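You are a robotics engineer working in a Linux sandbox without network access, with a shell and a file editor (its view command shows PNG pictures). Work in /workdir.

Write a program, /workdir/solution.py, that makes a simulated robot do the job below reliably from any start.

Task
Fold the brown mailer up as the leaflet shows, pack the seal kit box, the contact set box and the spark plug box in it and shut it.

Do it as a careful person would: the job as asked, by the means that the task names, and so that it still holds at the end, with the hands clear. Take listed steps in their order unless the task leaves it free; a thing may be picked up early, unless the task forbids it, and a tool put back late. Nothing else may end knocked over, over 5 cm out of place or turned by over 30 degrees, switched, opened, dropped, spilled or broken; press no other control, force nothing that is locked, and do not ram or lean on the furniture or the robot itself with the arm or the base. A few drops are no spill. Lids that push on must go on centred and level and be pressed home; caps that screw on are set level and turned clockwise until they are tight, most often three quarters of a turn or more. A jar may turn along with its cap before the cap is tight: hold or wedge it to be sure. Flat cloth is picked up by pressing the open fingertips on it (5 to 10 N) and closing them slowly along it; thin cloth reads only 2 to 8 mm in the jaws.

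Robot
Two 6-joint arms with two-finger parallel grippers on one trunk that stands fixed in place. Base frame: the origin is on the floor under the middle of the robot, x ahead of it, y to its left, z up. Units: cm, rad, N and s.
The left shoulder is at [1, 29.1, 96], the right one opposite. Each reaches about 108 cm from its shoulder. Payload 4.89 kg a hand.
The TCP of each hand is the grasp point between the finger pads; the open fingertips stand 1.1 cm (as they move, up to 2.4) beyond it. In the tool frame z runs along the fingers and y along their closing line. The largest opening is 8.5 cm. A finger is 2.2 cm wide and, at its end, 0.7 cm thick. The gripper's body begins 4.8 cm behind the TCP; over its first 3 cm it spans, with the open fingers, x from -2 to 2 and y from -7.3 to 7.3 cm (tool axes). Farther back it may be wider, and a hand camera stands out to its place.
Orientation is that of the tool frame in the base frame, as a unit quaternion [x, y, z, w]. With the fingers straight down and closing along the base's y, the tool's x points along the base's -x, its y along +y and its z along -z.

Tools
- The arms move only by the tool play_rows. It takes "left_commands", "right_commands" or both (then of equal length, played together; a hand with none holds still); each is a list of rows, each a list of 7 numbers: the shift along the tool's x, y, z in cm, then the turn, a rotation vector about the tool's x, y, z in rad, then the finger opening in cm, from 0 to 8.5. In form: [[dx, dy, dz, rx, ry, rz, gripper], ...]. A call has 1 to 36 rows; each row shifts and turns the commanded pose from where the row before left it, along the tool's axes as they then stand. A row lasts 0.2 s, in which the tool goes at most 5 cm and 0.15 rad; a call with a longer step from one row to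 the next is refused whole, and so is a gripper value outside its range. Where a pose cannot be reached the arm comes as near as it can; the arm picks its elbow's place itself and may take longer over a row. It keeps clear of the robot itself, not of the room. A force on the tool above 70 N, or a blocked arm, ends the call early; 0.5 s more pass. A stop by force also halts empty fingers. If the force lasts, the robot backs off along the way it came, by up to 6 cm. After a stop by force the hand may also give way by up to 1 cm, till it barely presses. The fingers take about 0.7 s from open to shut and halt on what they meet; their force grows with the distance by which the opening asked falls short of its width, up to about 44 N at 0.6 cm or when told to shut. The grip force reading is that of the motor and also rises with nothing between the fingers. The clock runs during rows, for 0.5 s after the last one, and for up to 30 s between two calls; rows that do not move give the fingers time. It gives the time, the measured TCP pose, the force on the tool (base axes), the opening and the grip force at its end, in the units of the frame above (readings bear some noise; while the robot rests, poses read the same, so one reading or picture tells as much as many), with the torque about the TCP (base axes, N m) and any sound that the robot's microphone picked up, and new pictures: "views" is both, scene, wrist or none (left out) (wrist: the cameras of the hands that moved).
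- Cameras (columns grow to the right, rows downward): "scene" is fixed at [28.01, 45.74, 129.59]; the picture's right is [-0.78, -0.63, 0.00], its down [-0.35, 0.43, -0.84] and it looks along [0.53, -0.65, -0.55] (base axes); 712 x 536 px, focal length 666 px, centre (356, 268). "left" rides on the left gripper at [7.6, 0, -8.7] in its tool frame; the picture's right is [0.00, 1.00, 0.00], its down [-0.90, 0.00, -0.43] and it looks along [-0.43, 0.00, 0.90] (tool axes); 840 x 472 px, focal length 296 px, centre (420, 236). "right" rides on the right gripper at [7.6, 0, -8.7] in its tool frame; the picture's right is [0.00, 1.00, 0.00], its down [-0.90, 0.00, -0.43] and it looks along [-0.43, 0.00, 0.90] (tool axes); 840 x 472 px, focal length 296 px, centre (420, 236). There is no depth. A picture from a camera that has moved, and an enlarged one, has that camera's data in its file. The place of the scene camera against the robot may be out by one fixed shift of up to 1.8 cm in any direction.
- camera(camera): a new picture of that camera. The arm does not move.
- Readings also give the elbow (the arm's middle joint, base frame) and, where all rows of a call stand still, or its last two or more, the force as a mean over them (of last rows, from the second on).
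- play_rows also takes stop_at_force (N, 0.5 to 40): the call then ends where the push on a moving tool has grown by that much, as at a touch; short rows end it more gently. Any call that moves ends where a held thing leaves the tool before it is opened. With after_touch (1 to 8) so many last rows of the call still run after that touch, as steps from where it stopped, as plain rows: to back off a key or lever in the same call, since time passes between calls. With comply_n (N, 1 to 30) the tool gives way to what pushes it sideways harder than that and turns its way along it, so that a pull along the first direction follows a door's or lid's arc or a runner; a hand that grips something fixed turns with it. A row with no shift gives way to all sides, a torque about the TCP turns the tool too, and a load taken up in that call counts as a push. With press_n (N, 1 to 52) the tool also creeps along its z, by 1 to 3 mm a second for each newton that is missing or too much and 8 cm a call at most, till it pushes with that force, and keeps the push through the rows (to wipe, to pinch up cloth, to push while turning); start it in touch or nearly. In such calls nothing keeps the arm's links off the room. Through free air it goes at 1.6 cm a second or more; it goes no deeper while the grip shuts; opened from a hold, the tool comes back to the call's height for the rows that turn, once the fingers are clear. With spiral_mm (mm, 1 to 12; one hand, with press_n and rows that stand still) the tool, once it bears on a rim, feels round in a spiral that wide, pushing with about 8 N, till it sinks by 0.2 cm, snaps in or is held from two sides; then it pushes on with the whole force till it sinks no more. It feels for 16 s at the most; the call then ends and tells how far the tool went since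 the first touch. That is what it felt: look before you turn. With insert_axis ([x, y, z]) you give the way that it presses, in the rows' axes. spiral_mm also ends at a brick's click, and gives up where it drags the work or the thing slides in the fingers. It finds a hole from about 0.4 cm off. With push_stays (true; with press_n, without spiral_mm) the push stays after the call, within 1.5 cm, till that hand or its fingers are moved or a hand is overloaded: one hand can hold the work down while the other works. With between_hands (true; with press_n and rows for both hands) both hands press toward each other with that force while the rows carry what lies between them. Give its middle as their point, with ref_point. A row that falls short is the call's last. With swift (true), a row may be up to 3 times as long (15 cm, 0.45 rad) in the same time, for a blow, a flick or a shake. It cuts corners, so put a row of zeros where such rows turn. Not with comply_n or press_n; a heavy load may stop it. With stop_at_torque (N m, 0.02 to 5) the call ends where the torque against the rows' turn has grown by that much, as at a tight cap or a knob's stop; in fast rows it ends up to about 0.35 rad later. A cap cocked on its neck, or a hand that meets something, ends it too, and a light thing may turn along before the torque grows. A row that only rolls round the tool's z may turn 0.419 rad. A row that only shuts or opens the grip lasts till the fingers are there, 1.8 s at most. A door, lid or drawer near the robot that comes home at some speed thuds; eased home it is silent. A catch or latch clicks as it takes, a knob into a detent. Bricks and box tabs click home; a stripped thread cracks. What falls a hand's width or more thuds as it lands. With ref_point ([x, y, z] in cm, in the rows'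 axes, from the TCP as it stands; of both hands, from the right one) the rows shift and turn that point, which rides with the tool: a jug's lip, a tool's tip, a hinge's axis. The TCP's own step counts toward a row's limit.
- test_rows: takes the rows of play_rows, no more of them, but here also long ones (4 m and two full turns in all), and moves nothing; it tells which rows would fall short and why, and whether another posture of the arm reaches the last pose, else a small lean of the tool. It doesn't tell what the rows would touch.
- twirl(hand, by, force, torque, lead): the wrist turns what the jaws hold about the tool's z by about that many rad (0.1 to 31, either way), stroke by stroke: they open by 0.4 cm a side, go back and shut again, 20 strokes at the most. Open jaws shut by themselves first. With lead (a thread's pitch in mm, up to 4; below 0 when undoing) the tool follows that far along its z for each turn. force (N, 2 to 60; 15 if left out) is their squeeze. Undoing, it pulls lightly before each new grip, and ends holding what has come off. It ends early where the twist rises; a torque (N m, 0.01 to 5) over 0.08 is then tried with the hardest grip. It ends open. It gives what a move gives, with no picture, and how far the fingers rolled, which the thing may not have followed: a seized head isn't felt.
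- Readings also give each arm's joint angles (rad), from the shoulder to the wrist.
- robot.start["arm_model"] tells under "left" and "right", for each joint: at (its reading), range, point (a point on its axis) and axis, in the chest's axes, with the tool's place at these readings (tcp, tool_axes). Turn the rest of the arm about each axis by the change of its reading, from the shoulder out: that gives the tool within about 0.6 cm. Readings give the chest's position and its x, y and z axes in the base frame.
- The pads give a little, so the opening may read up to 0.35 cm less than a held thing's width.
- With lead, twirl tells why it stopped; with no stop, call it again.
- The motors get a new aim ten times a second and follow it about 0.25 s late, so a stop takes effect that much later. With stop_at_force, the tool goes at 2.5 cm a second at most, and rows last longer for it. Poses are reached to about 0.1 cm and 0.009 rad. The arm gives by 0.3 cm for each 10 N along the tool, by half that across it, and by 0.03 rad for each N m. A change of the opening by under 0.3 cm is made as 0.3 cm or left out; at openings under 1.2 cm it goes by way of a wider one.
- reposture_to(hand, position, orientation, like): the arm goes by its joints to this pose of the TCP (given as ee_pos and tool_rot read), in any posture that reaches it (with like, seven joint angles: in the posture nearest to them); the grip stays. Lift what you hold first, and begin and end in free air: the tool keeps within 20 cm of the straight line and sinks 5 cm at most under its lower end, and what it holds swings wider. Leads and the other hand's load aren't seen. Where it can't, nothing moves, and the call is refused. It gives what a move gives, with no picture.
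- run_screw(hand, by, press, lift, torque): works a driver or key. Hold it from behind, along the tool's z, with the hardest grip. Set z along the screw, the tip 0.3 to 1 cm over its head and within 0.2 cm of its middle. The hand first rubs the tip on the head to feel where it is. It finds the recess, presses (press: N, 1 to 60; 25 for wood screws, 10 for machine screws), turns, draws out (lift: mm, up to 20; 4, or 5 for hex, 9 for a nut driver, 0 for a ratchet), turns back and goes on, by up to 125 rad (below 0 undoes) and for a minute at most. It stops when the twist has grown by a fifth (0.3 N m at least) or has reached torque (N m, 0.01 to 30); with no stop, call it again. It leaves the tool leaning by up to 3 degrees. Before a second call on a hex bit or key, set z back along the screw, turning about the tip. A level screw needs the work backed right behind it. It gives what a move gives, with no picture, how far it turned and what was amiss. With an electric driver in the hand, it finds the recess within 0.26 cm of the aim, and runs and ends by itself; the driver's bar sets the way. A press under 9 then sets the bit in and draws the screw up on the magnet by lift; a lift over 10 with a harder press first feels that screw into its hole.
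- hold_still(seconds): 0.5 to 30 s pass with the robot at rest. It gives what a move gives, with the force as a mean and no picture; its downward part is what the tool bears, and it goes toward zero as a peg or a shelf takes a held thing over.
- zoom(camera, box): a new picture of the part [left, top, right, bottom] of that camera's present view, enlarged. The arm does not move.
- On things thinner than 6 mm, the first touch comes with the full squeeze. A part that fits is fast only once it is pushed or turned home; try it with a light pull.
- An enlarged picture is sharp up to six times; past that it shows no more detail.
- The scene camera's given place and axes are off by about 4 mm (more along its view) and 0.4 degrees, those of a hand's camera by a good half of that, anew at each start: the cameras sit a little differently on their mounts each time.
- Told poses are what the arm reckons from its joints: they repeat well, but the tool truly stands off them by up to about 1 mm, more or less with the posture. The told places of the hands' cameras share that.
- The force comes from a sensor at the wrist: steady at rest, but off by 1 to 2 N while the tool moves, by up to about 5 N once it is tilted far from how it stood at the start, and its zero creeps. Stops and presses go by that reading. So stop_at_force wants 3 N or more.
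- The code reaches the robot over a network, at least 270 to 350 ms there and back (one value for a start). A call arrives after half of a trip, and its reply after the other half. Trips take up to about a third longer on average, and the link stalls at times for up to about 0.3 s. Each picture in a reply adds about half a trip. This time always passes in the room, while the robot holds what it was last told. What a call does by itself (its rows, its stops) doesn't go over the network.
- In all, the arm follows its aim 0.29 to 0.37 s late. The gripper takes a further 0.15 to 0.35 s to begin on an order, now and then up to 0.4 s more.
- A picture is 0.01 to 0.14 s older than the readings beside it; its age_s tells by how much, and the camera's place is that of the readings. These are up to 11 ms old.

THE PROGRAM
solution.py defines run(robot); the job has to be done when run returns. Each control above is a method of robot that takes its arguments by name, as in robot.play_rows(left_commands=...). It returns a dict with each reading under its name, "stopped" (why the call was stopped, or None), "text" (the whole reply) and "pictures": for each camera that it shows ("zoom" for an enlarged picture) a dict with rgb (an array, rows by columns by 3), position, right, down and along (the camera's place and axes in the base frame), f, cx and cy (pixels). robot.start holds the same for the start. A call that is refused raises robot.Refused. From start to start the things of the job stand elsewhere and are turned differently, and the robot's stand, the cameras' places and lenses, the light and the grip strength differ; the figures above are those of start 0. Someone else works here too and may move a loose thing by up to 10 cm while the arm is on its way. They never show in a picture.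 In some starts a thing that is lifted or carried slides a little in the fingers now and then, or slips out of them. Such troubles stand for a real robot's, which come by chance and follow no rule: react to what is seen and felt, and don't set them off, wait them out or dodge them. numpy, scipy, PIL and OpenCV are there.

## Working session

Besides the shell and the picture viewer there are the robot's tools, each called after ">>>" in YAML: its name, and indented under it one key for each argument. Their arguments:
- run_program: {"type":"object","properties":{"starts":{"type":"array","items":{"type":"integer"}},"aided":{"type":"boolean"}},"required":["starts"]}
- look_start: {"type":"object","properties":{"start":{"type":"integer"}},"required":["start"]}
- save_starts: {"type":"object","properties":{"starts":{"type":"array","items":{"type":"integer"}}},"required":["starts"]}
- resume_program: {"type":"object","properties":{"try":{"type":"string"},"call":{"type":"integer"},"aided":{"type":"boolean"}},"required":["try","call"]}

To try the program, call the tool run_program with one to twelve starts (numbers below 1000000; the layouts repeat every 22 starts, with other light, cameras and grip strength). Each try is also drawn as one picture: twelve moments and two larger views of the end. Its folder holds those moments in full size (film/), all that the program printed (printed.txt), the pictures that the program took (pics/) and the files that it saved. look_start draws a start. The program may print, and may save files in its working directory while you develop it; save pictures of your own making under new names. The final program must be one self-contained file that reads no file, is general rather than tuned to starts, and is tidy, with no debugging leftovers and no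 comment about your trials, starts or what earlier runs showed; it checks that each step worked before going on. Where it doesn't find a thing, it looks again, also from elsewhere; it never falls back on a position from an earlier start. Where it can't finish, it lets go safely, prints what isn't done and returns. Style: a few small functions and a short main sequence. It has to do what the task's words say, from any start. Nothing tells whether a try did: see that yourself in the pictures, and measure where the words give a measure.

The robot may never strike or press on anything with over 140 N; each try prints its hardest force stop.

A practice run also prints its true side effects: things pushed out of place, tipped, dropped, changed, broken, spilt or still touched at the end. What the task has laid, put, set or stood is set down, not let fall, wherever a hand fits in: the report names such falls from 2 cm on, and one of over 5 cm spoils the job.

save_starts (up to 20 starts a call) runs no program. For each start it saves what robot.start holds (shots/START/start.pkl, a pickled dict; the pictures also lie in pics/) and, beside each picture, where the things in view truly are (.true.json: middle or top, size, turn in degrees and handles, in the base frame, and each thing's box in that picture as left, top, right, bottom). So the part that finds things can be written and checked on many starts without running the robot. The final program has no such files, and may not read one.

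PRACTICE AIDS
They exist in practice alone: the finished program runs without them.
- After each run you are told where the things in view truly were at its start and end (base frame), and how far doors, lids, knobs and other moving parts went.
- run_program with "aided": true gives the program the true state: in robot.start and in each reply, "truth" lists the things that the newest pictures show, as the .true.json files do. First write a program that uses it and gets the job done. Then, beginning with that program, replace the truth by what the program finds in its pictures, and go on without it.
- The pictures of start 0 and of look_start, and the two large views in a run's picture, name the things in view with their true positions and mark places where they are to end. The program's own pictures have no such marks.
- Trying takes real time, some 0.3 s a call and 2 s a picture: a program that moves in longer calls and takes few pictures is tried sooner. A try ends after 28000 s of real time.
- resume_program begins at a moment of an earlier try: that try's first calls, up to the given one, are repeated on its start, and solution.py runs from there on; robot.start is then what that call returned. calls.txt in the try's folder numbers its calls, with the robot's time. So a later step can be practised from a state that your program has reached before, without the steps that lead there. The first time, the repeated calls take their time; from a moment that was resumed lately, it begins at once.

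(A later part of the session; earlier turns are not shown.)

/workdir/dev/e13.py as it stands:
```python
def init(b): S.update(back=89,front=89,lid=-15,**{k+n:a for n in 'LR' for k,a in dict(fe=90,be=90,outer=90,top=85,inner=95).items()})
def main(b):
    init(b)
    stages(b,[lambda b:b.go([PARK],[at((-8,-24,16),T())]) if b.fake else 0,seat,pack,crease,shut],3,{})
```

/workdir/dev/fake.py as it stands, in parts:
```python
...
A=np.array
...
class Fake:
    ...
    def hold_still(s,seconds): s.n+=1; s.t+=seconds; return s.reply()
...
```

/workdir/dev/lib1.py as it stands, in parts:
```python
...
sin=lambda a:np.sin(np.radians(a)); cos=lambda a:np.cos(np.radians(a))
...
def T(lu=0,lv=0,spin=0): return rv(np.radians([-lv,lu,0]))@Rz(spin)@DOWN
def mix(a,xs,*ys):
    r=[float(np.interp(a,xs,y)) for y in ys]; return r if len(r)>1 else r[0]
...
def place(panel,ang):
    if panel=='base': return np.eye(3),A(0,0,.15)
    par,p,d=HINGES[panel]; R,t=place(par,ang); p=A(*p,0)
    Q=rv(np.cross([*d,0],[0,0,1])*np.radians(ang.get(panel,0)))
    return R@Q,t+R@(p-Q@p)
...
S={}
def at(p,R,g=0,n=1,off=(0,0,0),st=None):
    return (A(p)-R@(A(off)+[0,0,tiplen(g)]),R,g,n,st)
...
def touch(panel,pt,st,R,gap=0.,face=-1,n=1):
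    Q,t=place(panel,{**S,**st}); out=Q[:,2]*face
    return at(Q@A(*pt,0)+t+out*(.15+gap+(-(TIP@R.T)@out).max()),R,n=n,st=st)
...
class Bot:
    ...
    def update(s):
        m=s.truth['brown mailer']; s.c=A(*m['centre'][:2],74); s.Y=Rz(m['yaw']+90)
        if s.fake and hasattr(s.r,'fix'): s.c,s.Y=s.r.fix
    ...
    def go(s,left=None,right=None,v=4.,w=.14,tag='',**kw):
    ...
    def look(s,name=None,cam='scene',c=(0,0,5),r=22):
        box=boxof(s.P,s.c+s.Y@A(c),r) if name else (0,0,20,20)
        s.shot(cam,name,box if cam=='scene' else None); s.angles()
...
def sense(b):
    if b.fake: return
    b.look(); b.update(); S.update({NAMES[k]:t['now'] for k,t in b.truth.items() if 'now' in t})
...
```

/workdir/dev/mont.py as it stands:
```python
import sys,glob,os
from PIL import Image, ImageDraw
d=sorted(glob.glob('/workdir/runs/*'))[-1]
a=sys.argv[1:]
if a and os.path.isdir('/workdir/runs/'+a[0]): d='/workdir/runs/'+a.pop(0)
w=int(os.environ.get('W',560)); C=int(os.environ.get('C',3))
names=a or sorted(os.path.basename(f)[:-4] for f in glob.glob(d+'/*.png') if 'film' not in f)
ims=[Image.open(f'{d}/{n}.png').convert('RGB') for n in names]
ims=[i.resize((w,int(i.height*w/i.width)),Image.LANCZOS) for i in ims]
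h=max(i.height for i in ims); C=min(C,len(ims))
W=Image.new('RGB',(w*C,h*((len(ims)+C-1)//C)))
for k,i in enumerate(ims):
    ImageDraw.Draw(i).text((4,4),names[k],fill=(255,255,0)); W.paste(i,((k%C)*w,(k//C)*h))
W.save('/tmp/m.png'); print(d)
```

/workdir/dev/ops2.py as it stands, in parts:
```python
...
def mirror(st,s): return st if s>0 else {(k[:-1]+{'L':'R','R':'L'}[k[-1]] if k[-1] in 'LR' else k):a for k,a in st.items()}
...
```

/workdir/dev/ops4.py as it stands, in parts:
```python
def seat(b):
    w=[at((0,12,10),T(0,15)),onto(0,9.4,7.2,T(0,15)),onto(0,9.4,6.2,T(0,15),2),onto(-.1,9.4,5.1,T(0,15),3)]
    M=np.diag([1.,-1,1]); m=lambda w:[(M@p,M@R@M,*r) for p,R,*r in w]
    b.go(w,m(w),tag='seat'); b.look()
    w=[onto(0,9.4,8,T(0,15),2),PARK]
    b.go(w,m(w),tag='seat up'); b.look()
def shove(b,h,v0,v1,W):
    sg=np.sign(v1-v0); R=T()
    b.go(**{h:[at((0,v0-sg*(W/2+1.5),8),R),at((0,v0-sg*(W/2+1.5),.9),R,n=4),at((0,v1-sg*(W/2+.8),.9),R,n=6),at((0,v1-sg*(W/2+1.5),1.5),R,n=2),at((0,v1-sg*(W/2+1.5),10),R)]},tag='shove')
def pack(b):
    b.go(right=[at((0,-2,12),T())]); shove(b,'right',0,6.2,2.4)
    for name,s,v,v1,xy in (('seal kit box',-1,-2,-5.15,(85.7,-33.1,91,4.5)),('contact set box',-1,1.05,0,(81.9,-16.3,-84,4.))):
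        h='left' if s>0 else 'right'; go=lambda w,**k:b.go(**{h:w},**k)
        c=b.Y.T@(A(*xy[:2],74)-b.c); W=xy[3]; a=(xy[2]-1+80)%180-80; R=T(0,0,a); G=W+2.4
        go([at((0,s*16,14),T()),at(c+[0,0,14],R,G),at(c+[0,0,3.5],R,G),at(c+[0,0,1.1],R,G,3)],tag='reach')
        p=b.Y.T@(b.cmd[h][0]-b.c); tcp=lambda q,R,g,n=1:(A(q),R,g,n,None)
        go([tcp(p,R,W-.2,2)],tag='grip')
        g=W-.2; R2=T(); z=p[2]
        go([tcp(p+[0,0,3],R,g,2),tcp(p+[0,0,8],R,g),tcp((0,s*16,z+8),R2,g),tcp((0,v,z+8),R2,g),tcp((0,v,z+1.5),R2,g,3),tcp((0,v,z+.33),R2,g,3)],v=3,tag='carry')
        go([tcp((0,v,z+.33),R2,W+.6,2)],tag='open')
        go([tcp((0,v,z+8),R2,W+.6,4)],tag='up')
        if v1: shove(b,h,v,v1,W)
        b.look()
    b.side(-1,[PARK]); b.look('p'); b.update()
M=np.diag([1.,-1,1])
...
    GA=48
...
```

```bash
cd /workdir/dev; cat $(W=480 C=3 python3 mont.py)/log.txt | sed -E 's/ ([bf]e[LR]|outer[LR]|inner[LR]|top[LR])=[-0-9]+//g' | cut -c1-200
```

```text
    back=89 front=89 lid=-15 wingL=1 ([66.4, 4.2, 74.1], 1.0, 0)
2  t 314.0 L F[0,0,-1] R [0.0,-2.0,12.1] F[1,0,0] 3.91 
3 shove t 318.5 L F[0,0,0] R [-0.0,3.5,10.1] F[1,-1,0] 3.91 
4 reach t 324.1 L F[0,-1,0] R [18.7,-37.6,1.1] F[1,0,1] 6.92  heard: thud
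5 grip t 326.2 L F[0,-1,0] R [18.7,-37.6,0.6] F[1,0,1] 4.48 
6 carry t 332.7 L F[-1,-1,0] R [-0.0,-2.0,0.9] F[1,-1,1] 4.48 
7 open t 334.4 L F[-1,-1,0] R [-0.0,-2.0,1.0] F[1,-1,1] 5.11 
8 up t 336.2 L F[0,-1,0] R [-0.0,-2.0,8.7] F[1,-1,1] 5.17 
9 shove t 340.5 L F[-1,0,0] R [-0.0,-1.4,10.0] F[1,-1,1] 
    back=89 front=89 lid=-15 wingL=1 wingR=1 ([66.4, 4.2, 74.1], 1.0, 0)
11 reach t 346.5 L F[0,0,-1] R [15.2,-20.8,1.1] F[1,-1,1] 6.48 
12 grip t 348.6 L F[0,0,0] R [15.2,-20.8,0.7] F[1,-1,1] 3.76 
13 carry t 356.1 L F[0,0,0] R [0.0,1.0,1.1] F[1,-2,6] 4.12 
14 open t 358.4 L F[0,0,0] R [0.1,1.0,1.4] F[1,-1,5] 4.85 
15 up t 360.3 L F[0,0,0] R [-0.0,1.1,8.7] F[1,-1,0] 4.56 
    back=89 front=89 lid=-15 wingL=1 ([66.4, 4.2, 74.1], 1.0, 0)
17  t 363.4 L F[0,0,-1] R [-8.0,-24.0,16.0] F[1,0,0] 
    front=89 wingL=1 wingR=1 ([66.4, 4.2, 74.1], 1.0, 0)
19 G reach t 369.0 L [8.0,7.7,14.0] F[0,-1,0] 6.99 R [14.0,-17.0,13.0] F[-1,3,-1] 
20 G pinch t 371.5 L [7.9,7.0,13.7] F[0,0,0] 0.29 R F[-1,3,0] 
    back=89 lid=-15 wingR=1 ([66.4, 4.2, 74.1], 1.0, 0)
22 G wing t 376.5 L F[-1,1,1] 0.32 R [4.3,-9.9,13.5] F[1,1,-2] 
    lid=-16 wingL=2 wingR=76 ([66.1, 4.4, 74.2], -1.0, 0)
24 G off t 379.6 L F[0,0,0] 0.29 R [8.0,-18.0,16.0] F[0,3,-1] 
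25 G open t 381.6 L [7.8,7.2,13.7] F[0,-1,0] 4.01 R F[-1,3,-2] 
    back=90 lid=-16 wingR=38 ([66.3, 4.3, 74.1], 0.0, 0)
27 G leave t 384.9 L [4.0,24.0,20.0] F[0,-1,0] R F[-1,3,-2] 
    back=90 lid=-16 wingR=38 ([66.3, 4.3, 74.1], 0.0, 0)
    back=90 lid=-16 wingR=38 ([66.3, 4.3, 74.1], 0.0, 0)
30 G reach t 390.8 L [13.9,17.0,13.0] F[0,-1,-1] R [7.9,-7.8,14.0] F[-2,4,-1] 7.05 
31 G pinch t 393.0 L F[0,-1,-1] R [7.8,-7.1,13.7] F[-1,3,2] 0.29 
    back=90 front=89 lid=-16 wingR=1 ([66.3, 4.3, 74.1], 0.0, 0)
33 G wing t 398.0 L [4.2,9.9,13.5] F[2,1,-1] R F[-3,3,3] 0.36 
    lid=-17 wingL=75 wingR=5 ([65.7, 4.1, 74.2], 3.0, 0)
35 G off t 400.9 L [7.9,18.1,16.1] F[0,-1,-1] R F[-2,3,3] 0.29 
36 T reach t 403.5 L [12.0,2.0,19.1] F[0,0,-1] R F[-1,4,3] 0.29 
37 T fold t 407.4 L [4.4,2.1,16.6] F[2,-2,3] R F[-4,4,3] 0.36 
    back=90 lid=-16 tuck=109 wingL=38 wingR=5 ([65.7, 4.0, 74.2], 3.0, 0)
39 T off t 411.4 L [2.0,22.1,22.1] F[1,-2,-1] R F[-3,3,2] 0.32 
40 G open t 413.7 L F[1,-2,-1] R [7.8,-7.2,13.7] F[-2,4,-1] 4.01 
    back=90 front=89 lid=-16 tuck=58 wingL=38 wingR=13 ([66.0, 4.2, 74.1], 1.0, 0)
42 G leave t 417.0 L F[1,-2,0] R [4.0,-24.0,20.0] F[0,2,-1] 
    tuck=58 wingL=38 wingR=13 ([66.0, 4.2, 74.1], 1.0, 0)
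    tuck=58 wingL=38 wingR=13 ([66.0, 4.2, 74.1], 1.0, 0)
45 W reach t 421.7 L [8.3,12.2,13.8] F[1,-1,0] R [8.4,-12.2,13.8] F[-1,2,-1] 
46 W in t 424.4 L [5.5,9.0,14.6] F[1,3,-1] R [5.6,-8.9,14.6] F[-2,-2,0] 
    lid=-10 tuck=57 wingL=38 wingR=22 ([64.3, 4.2, 74.5], 1.0, 4)
48 W lid t 429.1 L [-1.5,8.9,8.1] F[1,-1,1] R [-1.5,-8.9,8.1] F[-1,3,-1] 
    lid=5 wingL=38 wingR=22 ([58.8, 3.9, 74.4], 0.0, 6)
50 W off t 432.5 L [-4.1,20.0,18.1] F[1,-1,-1] R [-4.0,-19.9,18.1] F[0,1,0] 
    tuck=57 wingL=38 wingR=22 ([58.7, 3.9, 74.1], -1.0, 0)
52 K reach t 436.1 L [-5.1,3.1,15.4] F[1,-1,0] R [1.8,-3.0,12.5] F[1,1,0] 
53 K set t 438.0 L [-7.0,3.1,11.9] F[1,-1,1] R [-0.2,-3.0,10.7] F[0,1,0] 
    back=90 front=90 tuck=68 wingR=22 ([59.8, 7.9, 74.1], 3.0, 0)
55 K tuck t 440.8 L [-5.4,3.1,9.0] F[1,-1,0] R F[0,1,0] 
    front=90 tuck=68 wingR=22 ([59.8, 7.9, 74.1], 3.0, 0)
57 K in t 444.5 L [-6.2,3.1,7.5] F[1,0,0] R [-1.2,-3.0,9.0] F[0,0,0] 
    front=90 tuck=68 wingR=22 ([59.8, 7.9, 74.1], 3.0, 0)
59 K off t 448.1 L [-8.1,24.1,16.1] F[1,0,0] R F[0,1,0] 
60 K press t 451.0 L F[1,0,0] R [-3.9,-3.0,6.2] F[-1,2,3] 
    back=90 front=90 tuck=68 wingL=38 wingR=22 ([59.8, 7.9, 74.2], 3.0, 1)
62 K clear t 454.9 L F[0,0,0] R [-8.0,-24.0,16.1] F[2,0,1] 
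    tuck=68 wingL=38 wingR=22 ([59.8, 7.9, 74.1], 3.0, 0)
```

View /tmp/m.png

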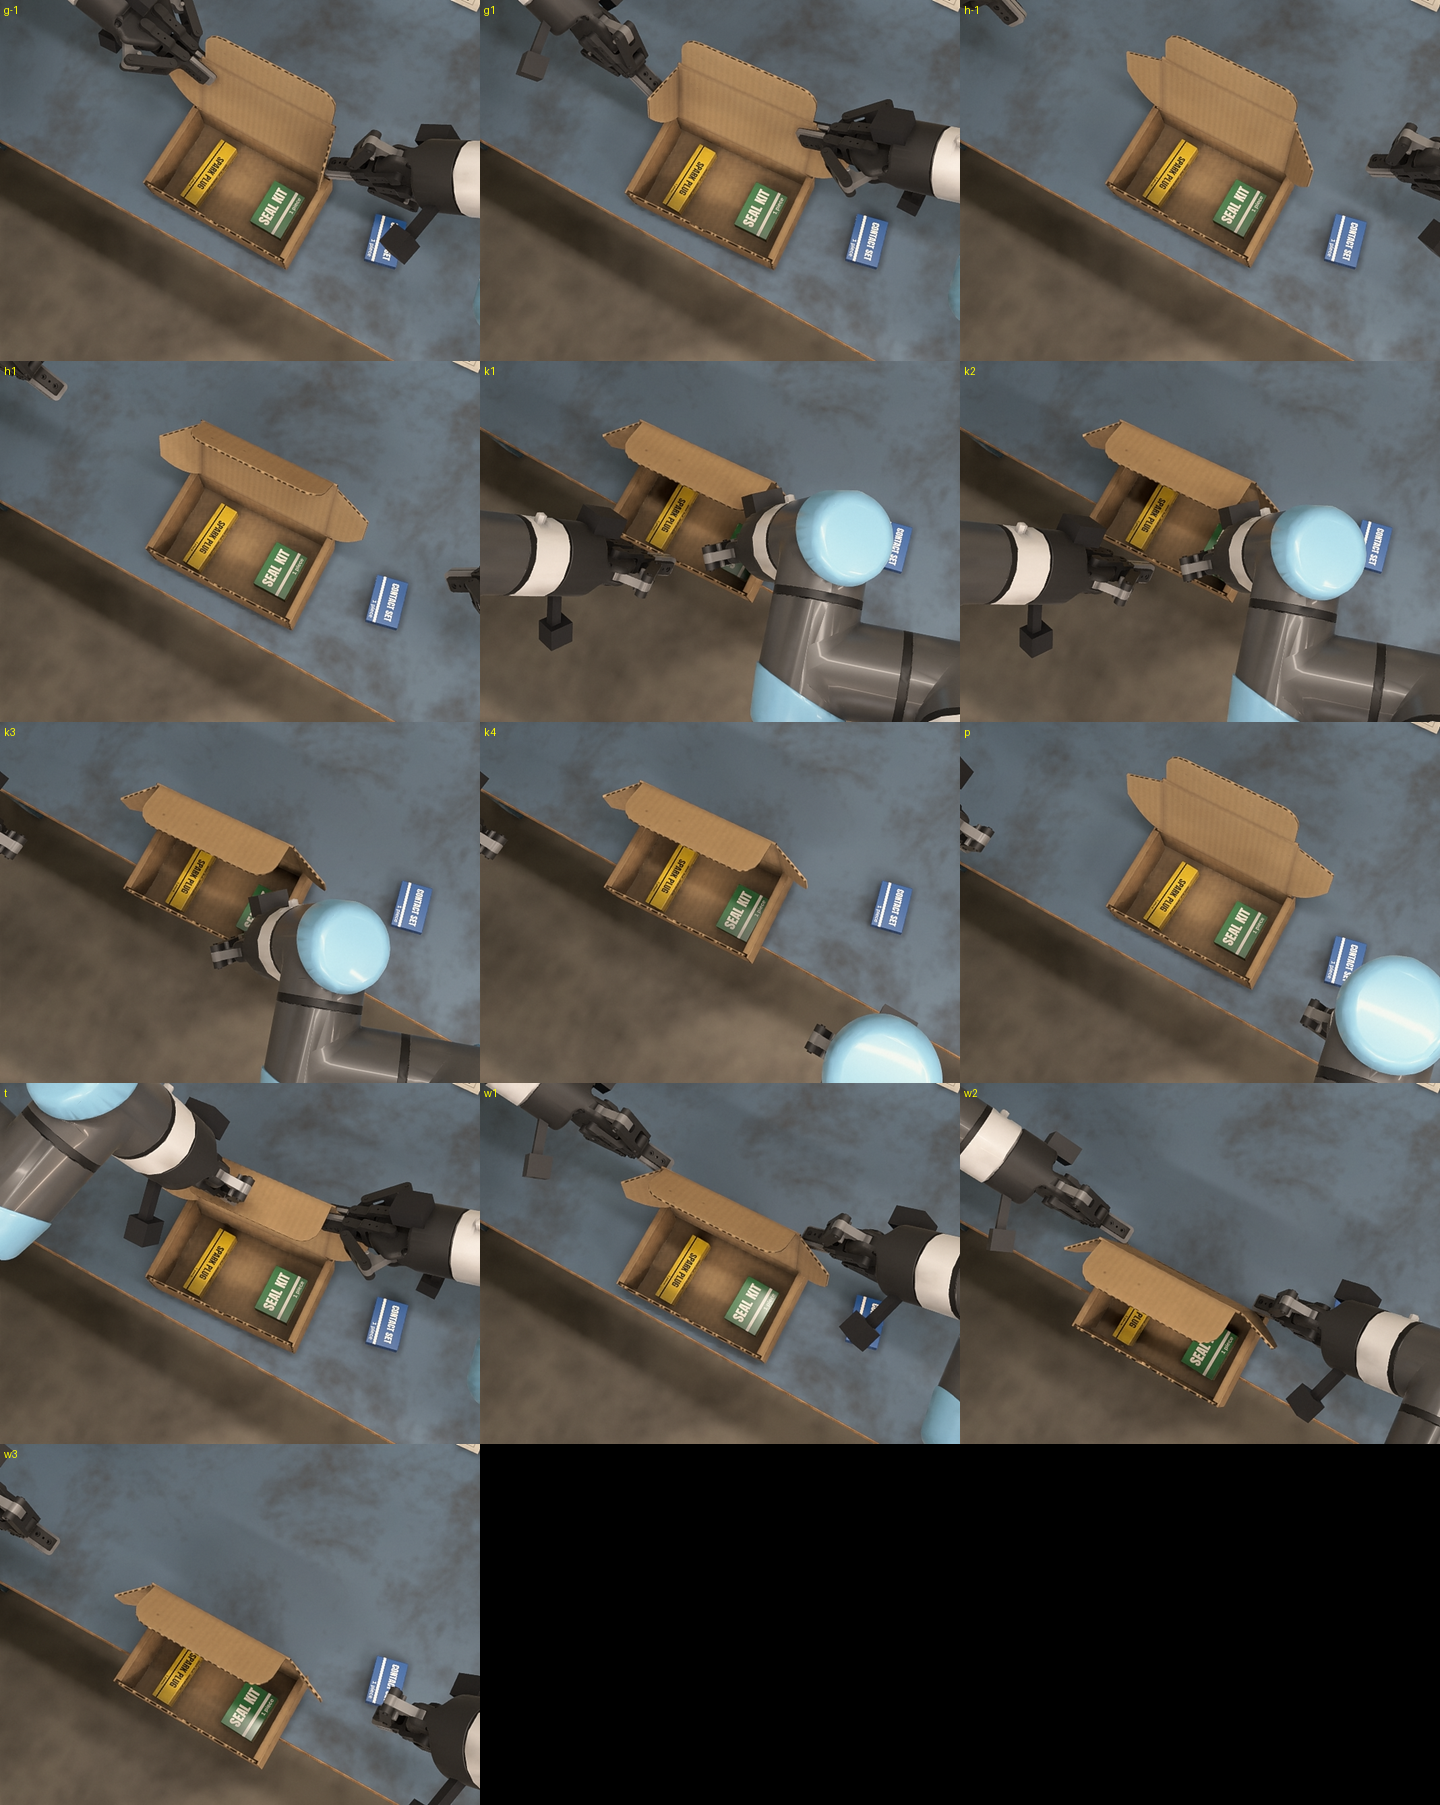

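```bash
cd /workdir/dev
python3 - <<'E'
s=open('ops4.py').read()
i=s.index("def crease")
s=s[:i]+'''M=np.diag([1.,-1,1])
def mir(w): return [(M@p,M@R@M,g,n,st and mirror(st,-1)) for p,R,g,n,st in w]
def edge_on(panel,pt,st,gam,g,back=0,n=1):
    Q,t=place(panel,{**S,**st}); z=-Q@A(cos(gam),sin(gam),0); y=Q[:,2]*-1
    R=np.c_[np.cross(y,z),y,z]
    return (Q@A(*pt,0)+t-z*(back+2.36),R,g,n,st)
def crease(b):
    lidgrip=lambda g,back=0,n=1:edge_on('lid',(19.4,7),{},62,g,back,n)
    GA=48
    wing=lambda a,g=0,back=0,n=1:edge_on('wingL',(17.3,10.2),{'wingL':a},GA,g,back,n)
    tk=lambda a,r=4.1:touch('tuck',(22.4+r,0),{'tuck':a},T(mix(a,[0,110],[4,-8]),15))
    via=at((4,24,20),T(10,40,-60),7)
    b.go([at((2,14,26),T(4,20)),at((13,6,25),T(4,20))],mir([via,lidgrip(7,9),lidgrip(7,0,4)]),tag='G reach')
    b.go(None,mir([lidgrip(0,0,2)]),tag='G pinch')
    b.go([at((14,0,23),T(4,15)),tk(-20)],tag='T reach')
    b.go([tk(a) for a in range(0,113,14)],v=1.2,tag='T fold'); S.update(tuck=58)
    b.go([tk(90),tk(60),at((6,4,25),T(0,20)),at((6,20,23),T(10,35,-50),4),wing(0,4,8),wing(0,4,0,4)],v=3,tag='T off')
    b.go([wing(0,0,0,2)],tag='G grip'); b.look()
    b.go(None,mir([lidgrip(2,0,2)]),tag='G open')
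    b.go(None,mir([lidgrip(2,3.5,3),wing(0,2,1.5,3),wing(0,2,0,2)]),tag='G shift')
    b.go(None,mir([wing(0,0,0,2)]),tag='G grip'); b.look('g0')
    both=lambda w,**k:b.go(w,mir(w),**k)
    both([wing(a) for a in range(15,91,15)],w=.1,tag='G fold'); b.look('g1')
    both([wing(a) for a in range(75,44,-15)],w=.1,tag='G ease'); S.update(wingL=45,wingR=45)
    both([wing(45,2.5,0,2)],tag='G open')
    both([wing(45,2.5,8,4)],tag='G leave'); b.look('g2'); sense(b)
def shut(b):
    both=lambda w,**k:b.go(w,mir(w),**k)
    l0=S['lid']; G=3
    def vee(l,s,out=0,fw=0,ps=25,gam=66,n=1):
        st={'wingL':mix(out,[0,2.4],[100,45]),'lid':l}
        Q,_=place('lid',{**S,**st}); W,t=place('wingL',{**S,**st,'wingL':100})
        d0=Q@A(0,-cos(ps),sin(ps)); y=-Q@A(0,sin(ps),cos(ps)); z=d0*sin(gam)-Q[:,0]*cos(gam); x=np.cross(y,z)
        return at(W@A(11.4+s,11.3,-.15)+t+[0,out,0]+Q[:,2]*fw,np.c_[x,y,z],G,n,off=(1.07*np.sign(x@d0),-G/2,0),st=st)
    both([vee(l0,9,9),vee(l0,8.3,3.5)],tag='W reach')
    both([vee(l0,8.3,0)],v=.5,tag='W in'); b.look('w1')
    both([vee(l,mix(l,[l0,25,54],[8.3,6.9,6.6])) for l in np.linspace(l0,54,8)[1:]],v=1,w=.1,tag='W lid'); b.look('w2')
    S.update(lid=52,wingL=92,wingR=92)
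    both([vee(54,6.6,1,-.5,n=2)[:4]+(None,),vee(54,7,8,-2)[:4]+(None,)],tag='W off'); b.look('w3'); b.update()
    RB=T(28,-28,90); G=3.6; V=0
    stop=lambda gap,z=3.5,n=1:touch('back',(5.65+z,V),{},RB,gap,n=n)
    def tk(l,a,r=3,lean=-25,n=1):
        st={'lid':l,'tuck':a}; Q,t=place('tuck',{**S,**st})
        return at(Q@A(22.4+r,V,-.15)+t,T(lean,0,-90),G,n,off=(0,-G/2,0),st=st)
    def top(l,a,lean,n=1):
        st={'lid':l,'tuck':mix(l,[72,90],[100,91])}; Q,t=place('lid',{**S,**st})
        return at(Q@A(22.4-a,V,-.15)+t,T(lean,0,-90),G,n,off=(0,G/2,0),st=st)
    b.go([at((0,16,22),T(0,20,-90),G),at((-1,V,20),T(-10,0,-90),G),tk(35,60,2.4,-8)],[at((12,-12,12),RB),stop(2.5,5),stop(.1,n=3)],tag='K reach')
    b.go([tk(46,62,2.5,-16),tk(57,66,2.7)],v=.7,tag='K set'); b.look()
    b.go([tk(57,a) for a in (78,90,102,112)],v=.6,tag='K tuck'); b.look('k1')
    b.go([tk(63,112,2.7,-27),tk(68,110,2.4,-27),tk(73,107,2,-25)],v=.5,tag='K in'); b.look('k2')
    b.go([top(76,2.2,-10),top(80,2,0),top(86,1.8,3),top(92.5,1.8,3,3)],v=.5,w=.1,tag='K press'); b.look('k3')
    S.update(lid=90,tuck=91)
    b.go([at((-5.5,V,10),T(0,0,-90),G,4),at((-6,20,16),T(),0)],[stop(2.5,5,3),at((10,-18,14),T(0,-10,45)),at((-6,-24,16),T())],tag='K clear')
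    b.r.hold_still(seconds=5); b.look('k4')
'''
open('ops4.py','w').write(s)
s=open('e13.py').read()
s=s.replace("lambda b:crease(b,-1,0),lambda b:crease(b,1,1),shut],2,","crease,shut],3,")
open('e13.py','w').write(s)
E
./mk.sh lib1.py ops.py ops2.py ops4.py e13.py; python3 fake.py 45 | grep  'G \|T \|W \|K ' | cut -c1-250;  for X in 62 70.4; do echo X $X; X=$X python3 fake.py 45 | grep -E 'IK|LIM|GAP|LOW' | sed -E 's/ [LR][a-z]+-[a-zA-Z]+:[-0-9.]+@[0-9]+//g'; done; sed -n 151,155p ../runs/027_start45/calls.txt
```

```text
25 G pinch (2) Rlink-wingR:-0.1@0 Rpad-wingR:-0.1@0 Rpad-lid:-0.1@0
26 T reach (4) Rlink-wingR:-0.1@0 Rpad-wingR:-0.1@0 Rpad-lid:-0.1@0 Lpad-tuck:0.5@3
27 T fold (14) Rlink-wingR:-0.1@0 Rpad-wingR:-0.1@0 Rpad-lid:-0.1@0 Rpad-tuck:0.4@13 Lpad-tuck:0.5@1
28 T off (21) Rlink-wingR:-0.1@0 Rpad-wingR:-0.1@0 Rpad-lid:-0.1@0
29 G grip (2) Rlink-wingR:-0.1@0 Rpad-wingR:-0.1@0 Rpad-lid:-0.1@0 Llink-wingL:-0.1@0 Lpad-wingL:0.5@0
31 G open (2) Llink-wingL:-0.1@0 Lpad-wingL:0.5@0 Rlink-wingR:0.7@0
32 G shift (8) Llink-wingL:-0.1@0 Lpad-wingL:0.5@0
33 G grip (2) Llink-wingL:-0.1@0 Rlink-wingR:-0.1@0 Lpad-wingL:0.5@0 Rpad-wingR:0.5@0
X 62
X 70.4
151 360.7 s zoom
152 363.4 s play_rows
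153 363.8 s zoom
154 369.0 s play_rows
155 371.5 s play_rowsTraceback (most recent call last):
  File "/workdir/dev/fake.py", line 130, in <module>
    ns['run'](f); print('t',f.t,'calls',f.n)
    ~~~~~~~~~^^^
  File "<string>", line 104, in run
  File "<string>", line 277, in main
  File "<string>", line 118, in stages
  File "<string>", line 241, in crease
TypeError: crease.<locals>.<lambda>() got multiple values for argument 'w'
Traceback (most recent call last):
  File "/workdir/dev/fake.py", line 130, in <module>
    ns['run'](f); print('t',f.t,'calls',f.n)
    ~~~~~~~~~^^^
  File "<string>", line 104, in run
  File "<string>", line 277, in main
  File "<string>", line 118, in stages
  File "<string>", line 241, in crease
TypeError: crease.<locals>.<lambda>() got multiple values for argument 'w'
Traceback (most recent call last):
  File "/workdir/dev/fake.py", line 130, in <module>
    ns['run'](f); print('t',f.t,'calls',f.n)
    ~~~~~~~~~^^^
  File "<string>", line 104, in run
  File "<string>", line 277, in main
  File "<string>", line 118, in stages
  File "<string>", line 241, in crease
TypeError: crease.<locals>.<lambda>() got multiple values for argument 'w'
```

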